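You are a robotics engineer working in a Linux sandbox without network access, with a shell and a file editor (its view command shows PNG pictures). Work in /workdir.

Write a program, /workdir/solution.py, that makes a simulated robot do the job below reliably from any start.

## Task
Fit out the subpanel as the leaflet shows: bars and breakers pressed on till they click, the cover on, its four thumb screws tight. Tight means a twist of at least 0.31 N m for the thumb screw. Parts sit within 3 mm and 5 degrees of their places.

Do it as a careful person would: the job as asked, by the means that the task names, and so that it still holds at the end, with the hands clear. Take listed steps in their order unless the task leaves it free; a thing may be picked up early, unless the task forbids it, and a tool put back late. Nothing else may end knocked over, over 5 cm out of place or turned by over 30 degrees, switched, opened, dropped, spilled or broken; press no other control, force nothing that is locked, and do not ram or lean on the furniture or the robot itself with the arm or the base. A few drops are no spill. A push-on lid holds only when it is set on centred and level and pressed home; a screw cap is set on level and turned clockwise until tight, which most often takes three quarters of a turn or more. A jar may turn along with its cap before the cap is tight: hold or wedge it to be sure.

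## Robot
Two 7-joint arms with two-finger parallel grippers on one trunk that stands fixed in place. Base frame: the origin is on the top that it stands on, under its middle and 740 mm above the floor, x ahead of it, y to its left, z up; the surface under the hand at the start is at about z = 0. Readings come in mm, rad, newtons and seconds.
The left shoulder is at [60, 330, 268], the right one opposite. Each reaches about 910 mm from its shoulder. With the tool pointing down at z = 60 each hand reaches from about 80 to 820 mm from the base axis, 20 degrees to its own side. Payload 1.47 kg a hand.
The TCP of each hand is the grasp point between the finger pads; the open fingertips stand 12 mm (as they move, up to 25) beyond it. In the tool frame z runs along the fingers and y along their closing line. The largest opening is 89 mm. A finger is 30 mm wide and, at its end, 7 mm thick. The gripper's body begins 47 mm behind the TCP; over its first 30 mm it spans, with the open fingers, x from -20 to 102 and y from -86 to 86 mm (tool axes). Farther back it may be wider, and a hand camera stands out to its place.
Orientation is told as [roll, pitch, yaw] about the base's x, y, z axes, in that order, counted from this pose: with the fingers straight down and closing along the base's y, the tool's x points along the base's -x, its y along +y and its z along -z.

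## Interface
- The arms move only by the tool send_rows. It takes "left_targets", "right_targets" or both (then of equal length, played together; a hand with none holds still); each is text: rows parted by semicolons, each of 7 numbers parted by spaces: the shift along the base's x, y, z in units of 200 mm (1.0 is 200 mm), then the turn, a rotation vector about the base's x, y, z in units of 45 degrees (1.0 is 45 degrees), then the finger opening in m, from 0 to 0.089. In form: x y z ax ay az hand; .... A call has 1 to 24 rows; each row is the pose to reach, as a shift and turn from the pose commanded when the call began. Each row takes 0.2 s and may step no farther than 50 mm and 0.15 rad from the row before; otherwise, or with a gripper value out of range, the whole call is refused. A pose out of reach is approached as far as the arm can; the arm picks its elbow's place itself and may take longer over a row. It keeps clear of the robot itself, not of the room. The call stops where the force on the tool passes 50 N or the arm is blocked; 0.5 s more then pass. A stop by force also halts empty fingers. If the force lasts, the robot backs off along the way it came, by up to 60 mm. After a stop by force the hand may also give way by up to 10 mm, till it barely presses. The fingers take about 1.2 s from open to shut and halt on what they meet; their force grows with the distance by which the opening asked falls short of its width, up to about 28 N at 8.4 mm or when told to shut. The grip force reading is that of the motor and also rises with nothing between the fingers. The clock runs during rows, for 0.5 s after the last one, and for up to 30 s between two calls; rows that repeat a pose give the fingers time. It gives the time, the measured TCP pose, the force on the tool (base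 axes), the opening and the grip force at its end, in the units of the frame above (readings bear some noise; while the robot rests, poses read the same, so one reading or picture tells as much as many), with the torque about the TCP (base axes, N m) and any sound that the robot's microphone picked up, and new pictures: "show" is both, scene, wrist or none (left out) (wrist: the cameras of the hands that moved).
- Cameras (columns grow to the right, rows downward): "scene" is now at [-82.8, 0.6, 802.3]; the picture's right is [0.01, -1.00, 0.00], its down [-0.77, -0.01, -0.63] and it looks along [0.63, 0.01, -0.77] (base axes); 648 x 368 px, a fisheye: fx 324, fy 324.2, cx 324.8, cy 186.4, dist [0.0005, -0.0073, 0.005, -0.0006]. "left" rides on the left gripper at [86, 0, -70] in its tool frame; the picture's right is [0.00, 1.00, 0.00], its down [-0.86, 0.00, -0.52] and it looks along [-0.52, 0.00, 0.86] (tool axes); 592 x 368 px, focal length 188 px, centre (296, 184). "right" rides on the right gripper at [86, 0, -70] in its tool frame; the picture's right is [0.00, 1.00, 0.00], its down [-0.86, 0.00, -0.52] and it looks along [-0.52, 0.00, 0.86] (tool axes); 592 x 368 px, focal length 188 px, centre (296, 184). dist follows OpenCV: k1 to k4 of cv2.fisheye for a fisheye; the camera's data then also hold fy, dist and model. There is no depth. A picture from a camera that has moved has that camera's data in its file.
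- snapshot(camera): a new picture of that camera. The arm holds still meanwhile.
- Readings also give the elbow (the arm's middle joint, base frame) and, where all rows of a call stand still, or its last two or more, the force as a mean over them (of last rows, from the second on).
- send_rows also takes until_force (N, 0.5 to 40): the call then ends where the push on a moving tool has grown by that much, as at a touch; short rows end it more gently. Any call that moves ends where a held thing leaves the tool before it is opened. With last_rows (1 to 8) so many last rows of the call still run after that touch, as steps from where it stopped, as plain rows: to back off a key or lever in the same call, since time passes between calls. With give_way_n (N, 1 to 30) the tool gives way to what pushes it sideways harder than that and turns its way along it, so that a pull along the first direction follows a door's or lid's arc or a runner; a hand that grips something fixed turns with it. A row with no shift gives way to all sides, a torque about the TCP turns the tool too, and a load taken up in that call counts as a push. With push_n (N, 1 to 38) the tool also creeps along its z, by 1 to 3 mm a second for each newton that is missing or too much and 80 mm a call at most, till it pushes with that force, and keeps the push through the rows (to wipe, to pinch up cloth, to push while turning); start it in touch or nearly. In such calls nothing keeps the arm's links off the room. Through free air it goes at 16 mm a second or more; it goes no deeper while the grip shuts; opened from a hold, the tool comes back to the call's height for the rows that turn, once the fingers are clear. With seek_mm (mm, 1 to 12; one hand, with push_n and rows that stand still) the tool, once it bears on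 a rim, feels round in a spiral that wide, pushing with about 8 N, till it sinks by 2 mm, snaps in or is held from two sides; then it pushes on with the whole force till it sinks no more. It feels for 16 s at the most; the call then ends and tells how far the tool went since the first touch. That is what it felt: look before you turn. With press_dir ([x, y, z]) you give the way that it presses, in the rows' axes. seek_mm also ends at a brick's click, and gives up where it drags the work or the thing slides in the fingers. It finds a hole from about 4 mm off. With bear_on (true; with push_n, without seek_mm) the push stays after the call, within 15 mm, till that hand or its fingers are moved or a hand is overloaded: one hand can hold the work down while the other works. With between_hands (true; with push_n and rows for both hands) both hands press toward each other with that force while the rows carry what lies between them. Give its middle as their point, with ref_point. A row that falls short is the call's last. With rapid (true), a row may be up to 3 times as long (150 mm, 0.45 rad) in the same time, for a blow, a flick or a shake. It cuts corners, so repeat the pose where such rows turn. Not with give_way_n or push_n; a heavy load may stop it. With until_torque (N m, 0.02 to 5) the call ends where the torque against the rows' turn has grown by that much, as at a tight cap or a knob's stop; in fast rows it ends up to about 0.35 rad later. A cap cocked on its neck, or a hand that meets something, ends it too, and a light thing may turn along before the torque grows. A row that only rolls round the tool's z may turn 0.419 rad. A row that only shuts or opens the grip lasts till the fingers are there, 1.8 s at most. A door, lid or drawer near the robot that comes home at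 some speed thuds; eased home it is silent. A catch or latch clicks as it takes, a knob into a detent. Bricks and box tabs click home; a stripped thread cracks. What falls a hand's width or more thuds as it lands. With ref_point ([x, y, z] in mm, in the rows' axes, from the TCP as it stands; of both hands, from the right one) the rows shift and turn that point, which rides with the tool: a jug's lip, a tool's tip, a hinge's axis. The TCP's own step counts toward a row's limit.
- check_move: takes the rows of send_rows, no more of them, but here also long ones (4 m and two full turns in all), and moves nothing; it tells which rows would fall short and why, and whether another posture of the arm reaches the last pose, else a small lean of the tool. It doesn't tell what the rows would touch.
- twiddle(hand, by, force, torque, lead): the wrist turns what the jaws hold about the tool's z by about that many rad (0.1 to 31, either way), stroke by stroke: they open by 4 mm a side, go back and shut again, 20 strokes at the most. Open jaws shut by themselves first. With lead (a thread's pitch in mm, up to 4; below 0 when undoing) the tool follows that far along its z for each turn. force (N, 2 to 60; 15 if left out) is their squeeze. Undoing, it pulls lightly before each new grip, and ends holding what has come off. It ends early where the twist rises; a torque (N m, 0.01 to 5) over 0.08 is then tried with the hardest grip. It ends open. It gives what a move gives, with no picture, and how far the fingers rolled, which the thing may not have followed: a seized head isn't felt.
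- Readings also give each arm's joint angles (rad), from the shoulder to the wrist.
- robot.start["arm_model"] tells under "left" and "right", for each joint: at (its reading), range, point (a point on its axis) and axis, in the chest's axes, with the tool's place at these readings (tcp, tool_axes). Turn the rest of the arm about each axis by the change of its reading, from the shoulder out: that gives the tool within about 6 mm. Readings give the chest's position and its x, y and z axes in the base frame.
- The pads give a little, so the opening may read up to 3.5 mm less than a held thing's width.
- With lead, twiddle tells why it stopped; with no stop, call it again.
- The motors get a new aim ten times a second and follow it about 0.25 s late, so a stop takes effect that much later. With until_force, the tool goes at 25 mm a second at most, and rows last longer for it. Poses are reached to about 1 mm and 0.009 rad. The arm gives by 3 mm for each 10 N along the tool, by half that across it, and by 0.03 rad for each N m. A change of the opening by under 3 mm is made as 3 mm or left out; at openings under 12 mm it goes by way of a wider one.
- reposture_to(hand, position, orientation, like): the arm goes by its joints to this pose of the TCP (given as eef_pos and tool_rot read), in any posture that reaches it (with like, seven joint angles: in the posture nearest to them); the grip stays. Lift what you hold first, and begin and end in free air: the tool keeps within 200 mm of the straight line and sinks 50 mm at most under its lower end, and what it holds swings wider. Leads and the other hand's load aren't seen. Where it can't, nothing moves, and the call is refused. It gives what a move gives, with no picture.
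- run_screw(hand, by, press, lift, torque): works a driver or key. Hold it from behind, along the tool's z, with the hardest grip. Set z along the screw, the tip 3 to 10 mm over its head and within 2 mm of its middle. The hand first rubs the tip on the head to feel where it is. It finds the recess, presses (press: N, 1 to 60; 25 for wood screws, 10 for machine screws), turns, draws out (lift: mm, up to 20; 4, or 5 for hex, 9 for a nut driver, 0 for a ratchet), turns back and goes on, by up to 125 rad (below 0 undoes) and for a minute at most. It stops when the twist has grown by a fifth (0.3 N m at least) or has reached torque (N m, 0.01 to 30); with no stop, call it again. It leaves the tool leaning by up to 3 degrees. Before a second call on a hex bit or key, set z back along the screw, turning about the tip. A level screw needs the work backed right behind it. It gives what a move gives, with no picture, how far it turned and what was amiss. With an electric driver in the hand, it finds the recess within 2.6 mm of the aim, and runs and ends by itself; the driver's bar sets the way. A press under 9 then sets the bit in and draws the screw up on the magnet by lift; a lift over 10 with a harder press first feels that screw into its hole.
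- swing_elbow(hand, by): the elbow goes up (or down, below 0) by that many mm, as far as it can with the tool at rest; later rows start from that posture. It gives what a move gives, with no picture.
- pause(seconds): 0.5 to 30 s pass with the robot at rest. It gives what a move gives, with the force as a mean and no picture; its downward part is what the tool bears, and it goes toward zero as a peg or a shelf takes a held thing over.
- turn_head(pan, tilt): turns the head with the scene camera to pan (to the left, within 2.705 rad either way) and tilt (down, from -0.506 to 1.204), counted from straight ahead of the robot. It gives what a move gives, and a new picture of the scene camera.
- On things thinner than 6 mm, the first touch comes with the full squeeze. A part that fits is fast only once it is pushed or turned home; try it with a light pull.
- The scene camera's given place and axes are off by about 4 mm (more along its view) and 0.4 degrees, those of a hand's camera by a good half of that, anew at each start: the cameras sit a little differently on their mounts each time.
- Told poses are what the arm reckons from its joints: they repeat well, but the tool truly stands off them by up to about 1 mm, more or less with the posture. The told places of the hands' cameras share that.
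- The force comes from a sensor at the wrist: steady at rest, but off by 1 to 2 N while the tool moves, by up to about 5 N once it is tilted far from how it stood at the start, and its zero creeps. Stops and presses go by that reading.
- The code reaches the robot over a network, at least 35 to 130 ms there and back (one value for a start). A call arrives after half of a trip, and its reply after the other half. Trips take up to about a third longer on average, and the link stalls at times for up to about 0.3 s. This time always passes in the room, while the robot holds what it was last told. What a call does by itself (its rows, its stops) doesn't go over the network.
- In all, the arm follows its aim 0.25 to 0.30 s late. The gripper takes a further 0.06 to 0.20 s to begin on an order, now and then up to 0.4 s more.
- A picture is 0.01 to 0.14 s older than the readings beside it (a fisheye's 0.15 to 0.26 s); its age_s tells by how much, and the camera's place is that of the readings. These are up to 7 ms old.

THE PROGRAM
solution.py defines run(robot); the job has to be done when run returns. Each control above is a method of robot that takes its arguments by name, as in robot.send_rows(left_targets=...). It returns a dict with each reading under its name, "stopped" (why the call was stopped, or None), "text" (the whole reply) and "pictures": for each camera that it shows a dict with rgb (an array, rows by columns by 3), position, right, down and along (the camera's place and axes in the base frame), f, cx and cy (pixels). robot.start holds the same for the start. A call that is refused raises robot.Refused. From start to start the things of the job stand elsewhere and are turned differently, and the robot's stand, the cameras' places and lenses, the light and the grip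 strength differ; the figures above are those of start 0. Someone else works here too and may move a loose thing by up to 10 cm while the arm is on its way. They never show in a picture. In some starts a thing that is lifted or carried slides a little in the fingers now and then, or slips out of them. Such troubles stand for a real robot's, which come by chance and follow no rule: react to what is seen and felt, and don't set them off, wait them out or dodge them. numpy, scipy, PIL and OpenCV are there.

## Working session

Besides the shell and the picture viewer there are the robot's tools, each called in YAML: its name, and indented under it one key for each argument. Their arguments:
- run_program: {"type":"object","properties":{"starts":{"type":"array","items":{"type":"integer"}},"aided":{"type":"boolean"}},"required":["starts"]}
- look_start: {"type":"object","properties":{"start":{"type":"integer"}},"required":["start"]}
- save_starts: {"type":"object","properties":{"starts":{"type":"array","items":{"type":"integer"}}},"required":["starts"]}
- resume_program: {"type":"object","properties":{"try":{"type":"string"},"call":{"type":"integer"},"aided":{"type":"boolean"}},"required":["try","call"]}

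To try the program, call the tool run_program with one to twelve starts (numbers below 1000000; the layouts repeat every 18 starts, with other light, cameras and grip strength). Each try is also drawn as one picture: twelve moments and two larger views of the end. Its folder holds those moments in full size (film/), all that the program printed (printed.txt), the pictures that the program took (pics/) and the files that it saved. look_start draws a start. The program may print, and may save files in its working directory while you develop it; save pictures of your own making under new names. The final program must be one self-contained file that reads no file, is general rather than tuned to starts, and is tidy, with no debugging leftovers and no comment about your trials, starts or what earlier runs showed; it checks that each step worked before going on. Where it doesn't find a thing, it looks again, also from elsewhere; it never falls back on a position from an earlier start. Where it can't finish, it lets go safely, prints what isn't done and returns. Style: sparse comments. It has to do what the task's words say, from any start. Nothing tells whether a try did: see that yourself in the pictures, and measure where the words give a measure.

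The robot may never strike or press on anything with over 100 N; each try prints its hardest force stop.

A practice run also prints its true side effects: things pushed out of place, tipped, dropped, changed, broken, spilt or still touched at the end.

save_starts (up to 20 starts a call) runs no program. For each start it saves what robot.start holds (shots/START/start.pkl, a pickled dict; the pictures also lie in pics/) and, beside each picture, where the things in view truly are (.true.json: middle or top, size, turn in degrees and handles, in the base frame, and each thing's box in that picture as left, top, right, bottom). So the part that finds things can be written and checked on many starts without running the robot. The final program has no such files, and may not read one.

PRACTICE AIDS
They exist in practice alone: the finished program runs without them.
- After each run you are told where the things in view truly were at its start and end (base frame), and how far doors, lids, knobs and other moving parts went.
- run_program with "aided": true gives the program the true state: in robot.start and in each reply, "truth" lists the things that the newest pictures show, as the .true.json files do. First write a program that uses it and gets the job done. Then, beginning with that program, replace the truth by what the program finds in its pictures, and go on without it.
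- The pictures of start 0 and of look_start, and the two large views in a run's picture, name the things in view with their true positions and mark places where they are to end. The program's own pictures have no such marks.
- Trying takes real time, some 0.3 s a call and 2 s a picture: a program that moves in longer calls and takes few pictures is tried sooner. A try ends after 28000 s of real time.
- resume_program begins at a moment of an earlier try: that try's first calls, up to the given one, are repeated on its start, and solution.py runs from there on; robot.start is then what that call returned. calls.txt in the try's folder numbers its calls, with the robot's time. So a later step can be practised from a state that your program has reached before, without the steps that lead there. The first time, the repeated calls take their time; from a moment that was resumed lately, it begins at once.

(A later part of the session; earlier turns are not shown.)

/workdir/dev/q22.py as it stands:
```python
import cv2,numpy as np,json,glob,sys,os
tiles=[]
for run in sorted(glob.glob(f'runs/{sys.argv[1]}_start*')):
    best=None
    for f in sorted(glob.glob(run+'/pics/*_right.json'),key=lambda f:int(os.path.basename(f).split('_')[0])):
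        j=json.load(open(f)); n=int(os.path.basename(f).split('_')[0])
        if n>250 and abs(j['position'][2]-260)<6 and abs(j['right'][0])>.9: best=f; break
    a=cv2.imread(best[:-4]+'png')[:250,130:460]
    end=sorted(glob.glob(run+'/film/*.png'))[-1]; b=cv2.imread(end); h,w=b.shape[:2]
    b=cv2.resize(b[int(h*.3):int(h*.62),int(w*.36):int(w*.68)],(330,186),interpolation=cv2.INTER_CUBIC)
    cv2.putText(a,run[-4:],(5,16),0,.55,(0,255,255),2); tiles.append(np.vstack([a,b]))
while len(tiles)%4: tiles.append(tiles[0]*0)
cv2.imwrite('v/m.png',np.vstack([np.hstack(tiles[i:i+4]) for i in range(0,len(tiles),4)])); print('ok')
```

run_program:
  starts: [1072,1073,1074,1075,1076,1077]

```text
start 1072: the program ran to its end; ended at 2155 s after 822 calls; force stops 1, the hardest at 50 N; side effects: none; picture: runs/057_start1072/film.png
truly, at the start (base frame, mm): dead front cover middle [546.0, -510.0, 34.0], turned 103.0 degrees; double breaker middle [403.0, 293.0, 51.0], turned 90.0 degrees; plug-on breaker middle [518.0, 97.0, 51.0], turned 90.0 degrees; plug-on breaker middle [518.0, 313.0, 51.0], turned 90.0 degrees; plug-on breaker middle [403.0, 97.0, 51.0], turned 90.0 degrees; plug-on breaker middle [518.0, 151.0, 51.0], turned 90.0 degrees; plug-on breaker middle [403.0, 160.0, 51.0], turned 90.0 degrees; plug-on breaker middle [518.0, 259.0, 51.0], turned 90.0 degrees; plug-on breaker middle [518.0, 205.0, 51.0], turned 90.0 degrees; plug-on breaker middle [403.0, 223.0, 51.0], turned 90.0 degrees; neutral bar middle [655.0, 269.0, 24.0], turned 90.0 degrees; ground bar middle [688.0, 118.0, 6.0], turned -92.0 degrees; thumb screw middle [601.0, 374.0, 14.0], turned -165.0 degrees; thumb screw middle [603.0, 175.0, 21.0], turned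 90.0 degrees; thumb screw middle [603.0, 235.0, 21.0], turned 90.0 degrees; thumb screw middle [603.0, 295.0, 21.0], turned 90.0 degrees
truly, at the end (base frame, mm): dead front cover middle [499.0, -120.0, 74.0], turned 90.0 degrees; double breaker middle [498.0, -221.0, 47.0], turned 90.0 degrees; plug-on breaker middle [498.0, -183.0, 47.0], turned 90.0 degrees; plug-on breaker middle [498.0, -158.0, 47.0], turned 90.0 degrees; plug-on breaker middle [498.0, -132.0, 47.0], turned 90.0 degrees; plug-on breaker middle [498.0, -107.0, 47.0], turned 90.0 degrees; plug-on breaker middle [498.0, -82.0, 47.0], turned 90.0 degrees; plug-on breaker middle [498.0, -5.0, 47.0], turned 90.0 degrees; plug-on breaker middle [498.0, -31.0, 47.0], turned 90.0 degrees; plug-on breaker middle [498.0, -56.0, 47.0], turned 90.0 degrees; thumb screw middle [415.0, 28.0, 62.0], turned 116.0 degrees; thumb screw middle [581.0, -268.0, 62.0], turned -68.0 degrees; thumb screw middle [415.0, -268.0, 62.0], turned -7.0 degrees; thumb screw middle [581.0, 28.0, 62.0], turned 8.0 degrees; cover rest middle [506.0, -447.0, 10.0], turned 101.0 degrees; breaker board middle [494.0, 205.0, 9.0], turned 90.0 degrees
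done: finding the box and the parts
done: silver bar
done: copper bar
white: it slipped out of the fingers; trying again
done: white breaker in slot 7
done: white breaker in slot 4
done: green breaker in slot 1
done: red breaker in slot 3
done: red breaker in slot 5
done: red breaker in slot 9
blue: it slipped out of the fingers; trying again
blue: it slipped out of the fingers; trying again
done: blue breaker in slot 6
done: blue breaker in slot 8
done: blue breaker in slot 10
done: cover
done: thumb screw 1
done: thumb screw 2
done: thumb screw 3
screw: it slipped out of the fingers; trying again
done: thumb screw 4
done: all breakers latched

start 1073: the program ran to its end; ended at 1833 s after 705 calls; force stops 0; side effects: none; picture: runs/057_start1073/film.png
truly, at the start (base frame, mm): dead front cover middle [424.0, -394.0, 38.0], turned -171.0 degrees; double breaker middle [403.0, 393.0, 51.0], turned 90.0 degrees; plug-on breaker middle [518.0, 197.0, 51.0], turned 90.0 degrees; plug-on breaker middle [518.0, 413.0, 51.0], turned 90.0 degrees; plug-on breaker middle [403.0, 197.0, 51.0], turned 90.0 degrees; plug-on breaker middle [518.0, 251.0, 51.0], turned 90.0 degrees; plug-on breaker middle [403.0, 260.0, 51.0], turned 90.0 degrees; plug-on breaker middle [518.0, 359.0, 51.0], turned 90.0 degrees; plug-on breaker middle [518.0, 305.0, 51.0], turned 90.0 degrees; plug-on breaker middle [403.0, 323.0, 51.0], turned 90.0 degrees; neutral bar middle [655.0, 369.0, 24.0], turned 90.0 degrees; ground bar middle [655.0, 241.0, 24.0], turned 90.0 degrees; thumb screw middle [617.0, 143.0, 14.0], turned 165.0 degrees; thumb screw middle [587.0, 446.0, 9.0], turned 108.0 degrees; thumb screw middle [603.0, 396.0, 21.0], turned -20.0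 degrees; thumb screw middle [690.0, 418.0, 14.0], turned -5.0 degrees
truly, at the end (base frame, mm): dead front cover middle [498.0, -19.0, 74.0], turned -90.0 degrees; double breaker middle [498.0, -121.0, 47.0], turned 90.0 degrees; plug-on breaker middle [498.0, -83.0, 47.0], turned 90.0 degrees; plug-on breaker middle [498.0, -58.0, 47.0], turned 90.0 degrees; plug-on breaker middle [498.0, -32.0, 47.0], turned 90.0 degrees; plug-on breaker middle [498.0, -7.0, 47.0], turned 90.0 degrees; plug-on breaker middle [498.0, 18.0, 47.0], turned 90.0 degrees; plug-on breaker middle [498.0, 95.0, 47.0], turned 90.0 degrees; plug-on breaker middle [498.0, 69.0, 47.0], turned 90.0 degrees; plug-on breaker middle [498.0, 44.0, 47.0], turned 90.0 degrees; thumb screw middle [581.0, -168.0, 62.0], turned -94.0 degrees; thumb screw middle [415.0, 128.0, 62.0], turned -164.0 degrees; thumb screw middle [415.0, -168.0, 62.0], turned -119.0 degrees; thumb screw middle [581.0, 128.0, 62.0], turned -90.0 degrees; cover rest middle [446.0, -356.0, 10.0], turned 84.0 degrees; breaker board middle [513.0, 305.0, 9.0], turned 90.0 degrees
done: finding the box and the parts
done: silver bar
done: copper bar
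done: white breaker in slot 7
done: white breaker in slot 4
done: green breaker in slot 1
done: red breaker in slot 3
done: red breaker in slot 5
done: red breaker in slot 9
done: blue breaker in slot 6
done: blue breaker in slot 8
done: blue breaker in slot 10
done: cover
done: thumb screw 1
done: thumb screw 2
done: thumb screw 3
done: thumb screw 4
done: all breakers latched

start 1074: the program ran to its end; ended at 1878 s after 720 calls; force stops 0; side effects: none; picture: runs/057_start1074/film.png
truly, at the start (base frame, mm): dead front cover middle [518.0, -424.0, 37.0], turned -61.0 degrees; double breaker middle [394.0, 384.0, 51.0], turned 90.0 degrees; plug-on breaker middle [509.0, 188.0, 51.0], turned 90.0 degrees; plug-on breaker middle [509.0, 404.0, 51.0], turned 90.0 degrees; plug-on breaker middle [394.0, 188.0, 51.0], turned 90.0 degrees; plug-on breaker middle [509.0, 242.0, 51.0], turned 90.0 degrees; plug-on breaker middle [394.0, 251.0, 51.0], turned 90.0 degrees; plug-on breaker middle [509.0, 350.0, 51.0], turned 90.0 degrees; plug-on breaker middle [509.0, 296.0, 51.0], turned 90.0 degrees; plug-on breaker middle [394.0, 314.0, 51.0], turned 90.0 degrees; neutral bar middle [658.0, 388.0, 24.0], turned 86.0 degrees; ground bar middle [650.0, 161.0, 22.0], turned 81.0 degrees; thumb screw middle [594.0, 206.0, 21.0], turned 90.0 degrees; thumb screw middle [594.0, 266.0, 21.0], turned 90.0 degrees; thumb screw middle [594.0, 326.0, 21.0], turned 90.0 degrees; thumb screw middle [567.0, 502.0, 12.0], turned 138.0 degrees
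truly, at the end (base frame, mm): dead front cover middle [498.0, -21.0, 74.0], turned -90.0 degrees; double breaker middle [498.0, -122.0, 47.0], turned 90.0 degrees; plug-on breaker middle [498.0, -84.0, 47.0], turned 90.0 degrees; plug-on breaker middle [498.0, -58.0, 47.0], turned 90.0 degrees; plug-on breaker middle [498.0, -33.0, 47.0], turned 90.0 degrees; plug-on breaker middle [498.0, -7.0, 47.0], turned 90.0 degrees; plug-on breaker middle [498.0, 18.0, 47.0], turned 90.0 degrees; plug-on breaker middle [498.0, 94.0, 47.0], turned 90.0 degrees; plug-on breaker middle [498.0, 69.0, 47.0], turned 90.0 degrees; plug-on breaker middle [498.0, 43.0, 47.0], turned 90.0 degrees; thumb screw middle [581.0, -168.0, 62.0], turned -82.0 degrees; thumb screw middle [415.0, -168.0, 62.0], turned -118.0 degrees; thumb screw middle [581.0, 128.0, 62.0], turned -78.0 degrees; thumb screw middle [415.0, 128.0, 62.0], turned -50.0 degrees; cover rest middle [493.0, -346.0, 10.0], turned 105.0 degrees; breaker board middle [504.0, 296.0, 9.0], turned 90.0 degrees
done: finding the box and the parts
done: silver bar
done: copper bar
done: white breaker in slot 7
done: white breaker in slot 4
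done: green breaker in slot 1
done: red breaker in slot 3
done: red breaker in slot 5
done: red breaker in slot 9
done: blue breaker in slot 6
done: blue breaker in slot 8
done: blue breaker in slot 10
done: cover
done: thumb screw 1
done: thumb screw 2
done: thumb screw 3
done: thumb screw 4
done: all breakers latched

start 1075: the program ran to its end; ended at 1737 s after 653 calls; force stops 0; side effects: none; picture: runs/057_start1075/film.png
truly, at the start (base frame, mm): dead front cover middle [534.0, -291.0, 38.0], turned 42.0 degrees; double breaker middle [375.0, 486.0, 51.0], turned 100.0 degrees; plug-on breaker middle [523.0, 313.0, 51.0], turned 100.0 degrees; plug-on breaker middle [485.0, 526.0, 51.0], turned 100.0 degrees; plug-on breaker middle [410.0, 293.0, 51.0], turned 100.0 degrees; plug-on breaker middle [513.0, 366.0, 51.0], turned 100.0 degrees; plug-on breaker middle [399.0, 355.0, 51.0], turned 100.0 degrees; plug-on breaker middle [494.0, 472.0, 51.0], turned 100.0 degrees; plug-on breaker middle [504.0, 419.0, 51.0], turned 100.0 degrees; plug-on breaker middle [388.0, 417.0, 51.0], turned 100.0 degrees; neutral bar middle [622.0, 491.0, 24.0], turned -97.0 degrees; ground bar middle [665.0, 319.0, 24.0], turned 99.0 degrees; thumb screw middle [603.0, 346.0, 21.0], turned 100.0 degrees; thumb screw middle [593.0, 405.0, 21.0], turned 100.0 degrees; thumb screw middle [582.0, 464.0, 21.0], turned 100.0 degrees; thumb screw middle [572.0, 523.0, 21.0], turned 100.0 degrees
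truly, at the end (base frame, mm): dead front cover middle [497.0, 80.0, 74.0], turned 90.0 degrees; double breaker middle [497.0, -22.0, 47.0], turned 90.0 degrees; plug-on breaker middle [497.0, 67.0, 47.0], turned 90.0 degrees; plug-on breaker middle [497.0, 42.0, 47.0], turned 90.0 degrees; plug-on breaker middle [497.0, 17.0, 47.0], turned 90.0 degrees; plug-on breaker middle [498.0, 93.0, 47.0], turned 90.0 degrees; plug-on breaker middle [498.0, 118.0, 47.0], turned 90.0 degrees; plug-on breaker middle [498.0, 194.0, 47.0], turned 90.0 degrees; plug-on breaker middle [498.0, 169.0, 47.0], turned 90.0 degrees; plug-on breaker middle [498.0, 144.0, 47.0], turned 90.0 degrees; thumb screw middle [580.0, -68.0, 62.0], turned 0.0 degrees; thumb screw middle [414.0, -68.0, 62.0], turned -95.0 degrees; thumb screw middle [581.0, 228.0, 62.0], turned -64.0 degrees; thumb screw middle [415.0, 228.0, 62.0], turned -60.0 degrees; breaker board middle [499.0, 418.0, 9.0], turned 100.0 degrees; cover rest middle [522.0, -233.0, 10.0], turned 94.0 degrees
done: finding the box and the parts
done: silver bar
done: copper bar
done: white breaker in slot 7
done: white breaker in slot 4
done: green breaker in slot 1
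done: red breaker in slot 3
done: red breaker in slot 5
done: red breaker in slot 9
done: blue breaker in slot 6
done: blue breaker in slot 8
done: blue breaker in slot 10
done: cover
done: thumb screw 1
done: thumb screw 2
done: thumb screw 3
done: thumb screw 4
done: all breakers latched

start 1076: the program ran to its end; ended at 1949 s after 741 calls; force stops 0; side effects: none; picture: runs/057_start1076/film.png
truly, at the start (base frame, mm): dead front cover middle [429.0, -469.0, 38.0], turned 17.0 degrees; double breaker middle [403.0, 343.0, 51.0], turned 90.0 degrees; plug-on breaker middle [518.0, 147.0, 51.0], turned 90.0 degrees; plug-on breaker middle [518.0, 363.0, 51.0], turned 90.0 degrees; plug-on breaker middle [403.0, 147.0, 51.0], turned 90.0 degrees; plug-on breaker middle [518.0, 201.0, 51.0], turned 90.0 degrees; plug-on breaker middle [403.0, 210.0, 51.0], turned 90.0 degrees; plug-on breaker middle [518.0, 309.0, 51.0], turned 90.0 degrees; plug-on breaker middle [518.0, 255.0, 51.0], turned 90.0 degrees; plug-on breaker middle [403.0, 273.0, 51.0], turned 90.0 degrees; neutral bar middle [709.0, 373.0, 6.0], turned -95.0 degrees; ground bar middle [642.0, 265.0, 24.0], turned -82.0 degrees; thumb screw middle [603.0, 165.0, 21.0], turned 90.0 degrees; thumb screw middle [603.0, 225.0, 21.0], turned 90.0 degrees; thumb screw middle [603.0, 285.0, 21.0], turned 90.0 degrees; thumb screw middle [599.0, 396.0, 14.0], turned -161.0 degrees
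truly, at the end (base frame, mm): dead front cover middle [498.0, -68.0, 74.0], turned 90.0 degrees; double breaker middle [497.0, -171.0, 47.0], turned 90.0 degrees; plug-on breaker middle [497.0, -133.0, 47.0], turned 90.0 degrees; plug-on breaker middle [497.0, -107.0, 47.0], turned 90.0 degrees; plug-on breaker middle [497.0, -82.0, 47.0], turned 90.0 degrees; plug-on breaker middle [497.0, -56.0, 47.0], turned 90.0 degrees; plug-on breaker middle [497.0, -31.0, 47.0], turned 90.0 degrees; plug-on breaker middle [497.0, 45.0, 47.0], turned 90.0 degrees; plug-on breaker middle [497.0, 20.0, 47.0], turned 90.0 degrees; plug-on breaker middle [497.0, -6.0, 47.0], turned 90.0 degrees; thumb screw middle [580.0, -217.0, 62.0], turned -75.0 degrees; thumb screw middle [414.0, -217.0, 62.0], turned -88.0 degrees; thumb screw middle [580.0, 79.0, 62.0], turned 0.0 degrees; thumb screw middle [414.0, 79.0, 62.0], turned 40.0 degrees; cover rest middle [455.0, -402.0, 10.0], turned 90.0 degrees; breaker board middle [489.0, 255.0, 9.0], turned 90.0 degrees
done: finding the box and the parts
done: silver bar
done: copper bar
done: white breaker in slot 7
done: white breaker in slot 4
done: green breaker in slot 1
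done: red breaker in slot 3
done: red breaker in slot 5
done: red breaker in slot 9
done: blue breaker in slot 6
done: blue breaker in slot 8
done: blue breaker in slot 10
done: cover
done: thumb screw 1
done: thumb screw 2
done: thumb screw 3
done: thumb screw 4
done: all breakers latched

start 1077: the program ran to its end; ended at 2025 s after 765 calls; force stops 0; side effects: none; picture: runs/057_start1077/film.png
truly, at the start (base frame, mm): dead front cover middle [472.0, -466.0, 38.0], turned -174.0 degrees; double breaker middle [390.0, 285.0, 51.0], turned 89.0 degrees; plug-on breaker middle [500.0, 87.0, 51.0], turned 89.0 degrees; plug-on breaker middle [505.0, 303.0, 51.0], turned 89.0 degrees; plug-on breaker middle [385.0, 89.0, 51.0], turned 89.0 degrees; plug-on breaker middle [502.0, 141.0, 51.0], turned 89.0 degrees; plug-on breaker middle [387.0, 152.0, 51.0], turned 89.0 degrees; plug-on breaker middle [504.0, 249.0, 51.0], turned 89.0 degrees; plug-on breaker middle [503.0, 195.0, 51.0], turned 89.0 degrees; plug-on breaker middle [388.0, 215.0, 51.0], turned 89.0 degrees; neutral bar middle [650.0, 330.0, 21.0], turned -91.0 degrees; ground bar middle [654.0, 78.0, 24.0], turned 52.0 degrees; thumb screw middle [592.0, 375.0, 12.0], turned -2.0 degrees; thumb screw middle [452.0, 345.0, 14.0], turned 0.0 degrees; thumb screw middle [588.0, 223.0, 21.0], turned 89.0 degrees; thumb screw middle [590.0, 283.0, 21.0], turned 89.0 degrees
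truly, at the end (base frame, mm): dead front cover middle [496.0, -119.0, 74.0], turned -90.0 degrees; double breaker middle [497.0, -221.0, 47.0], turned 90.0 degrees; plug-on breaker middle [497.0, -183.0, 47.0], turned 90.0 degrees; plug-on breaker middle [497.0, -157.0, 47.0], turned 90.0 degrees; plug-on breaker middle [497.0, -132.0, 47.0], turned 90.0 degrees; plug-on breaker middle [497.0, -107.0, 47.0], turned 90.0 degrees; plug-on breaker middle [497.0, -81.0, 47.0], turned 90.0 degrees; plug-on breaker middle [497.0, -5.0, 47.0], turned 90.0 degrees; plug-on breaker middle [497.0, -30.0, 47.0], turned 90.0 degrees; plug-on breaker middle [497.0, -56.0, 47.0], turned 90.0 degrees; thumb screw middle [414.0, 29.0, 62.0], turned 48.0 degrees; thumb screw middle [580.0, 29.0, 62.0], turned -154.0 degrees; thumb screw middle [580.0, -267.0, 62.0], turned 77.0 degrees; thumb screw middle [414.0, -267.0, 62.0], turned -77.0 degrees; cover rest middle [472.0, -466.0, 10.0], turned 96.0 degrees; breaker board middle [498.0, 195.0, 9.0], turned 89.0 degrees
done: finding the box and the parts
done: silver bar
done: copper bar
done: white breaker in slot 7
done: white breaker in slot 4
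done: green breaker in slot 1
done: red breaker in slot 3
done: red breaker in slot 5
done: red breaker in slot 9
done: blue breaker in slot 6
done: blue breaker in slot 8
done: blue breaker in slot 10
done: cover
done: thumb screw 1
done: thumb screw 2
done: thumb screw 3
done: thumb screw 4
done: all breakers latched
```

```bash
cd /workdir && python3 dev/q22.py 057; md5sum solution.py runs/057_start1077/solution.py runs/050_start1060/solution.py; grep -c slipped runs/05[07]_start*/printed.txt | grep -v ":0"; cat runs/05[07]_start*/printed.txt | grep "trying again" | sort | uniq -c; grep -n "#" solution.py | grep -v -- "-----" | cut -c1-170
```

```text
ok
37ff25392e46396305285f4cb34b376d  solution.py
37ff25392e46396305285f4cb34b376d  runs/057_start1077/solution.py
37ff25392e46396305285f4cb34b376d  runs/050_start1060/solution.py
runs/050_start1060/printed.txt:2
runs/050_start1063/printed.txt:1
runs/050_start1064/printed.txt:1
runs/050_start1065/printed.txt:2
runs/050_start1066/printed.txt:1
runs/050_start1070/printed.txt:4
runs/057_start1072/printed.txt:4
      3 blue: it slipped out of the fingers; trying again
      1 cover: it slipped out of the fingers; trying again
      1 green: it is not where it was; trying again
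      1 green: it slipped out of the fingers; trying again
      4 red: it slipped out of the fingers; trying again
      1 screw: it does not go into its place; trying again
      1 screw: it does not turn down tight; trying again
      4 screw: it slipped out of the fingers; trying again
      1 screw: the left hand met something on its way down; trying again
      1 white: it is not where it was; trying again
      2 white: it slipped out of the fingers; trying again
260:# The leaflet's steps 3 to 5: colour and slot number (the double breaker spans slots 1 and 2).
591:CLEAR = 104.0  # everything on the table stays under this height
674:            # The upper arm is rolled to keep the shoulder turned inward, with its housing off the leaflet's stand.
777:            # The elbow has strayed, and the tool swings out while it comes back.
899:    slack = 2.5  # by how much the shut fingers may miss the width of a pinch
1095:        # A bar's sides mirror what it lies on, so only its upper face tells.
1213:            # In deep shadow everything is black, but the mat keeps its tint.
1609:            # One that is gone from its place may lie toppled close by, in the way of the fingers.
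1635:            # The long edges fit anywhere along their length.
1779:            # Between two neighbours the fingers cannot follow a breaker all the way: it slides down the last bit.
1908:        # A screw may stop on the lip of its hole, just short of its place, and would topple from there.
1956:                # A bar that was turned over on the way is looked at again: it would fit its posts upside down too.
2007:        # An outstretched arm stalls short of the full force.
2051:        # A quarter turn at a time: longer strokes swing the elbow round toward the leaflet's stand.
```

View /workdir/v/m.png

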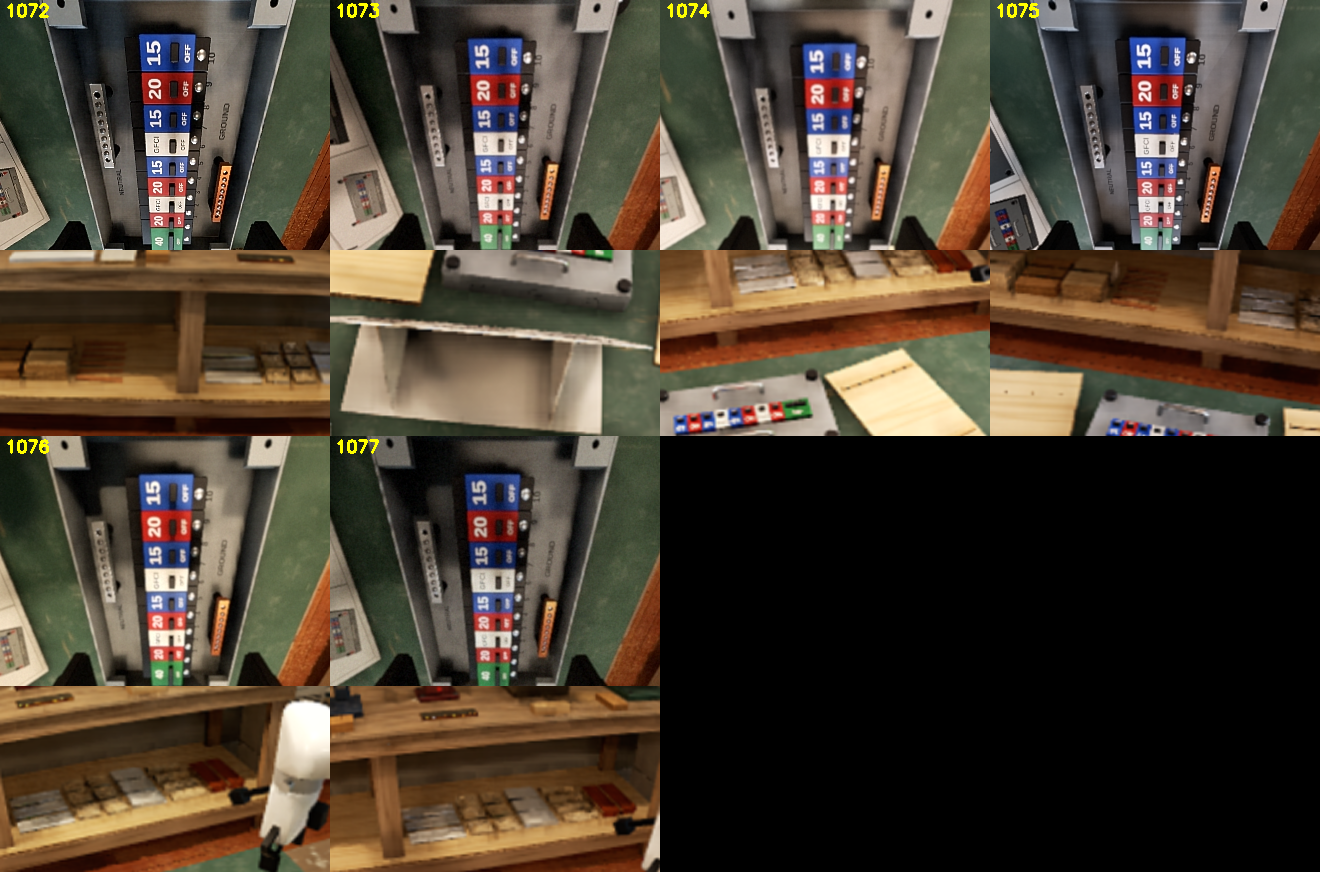

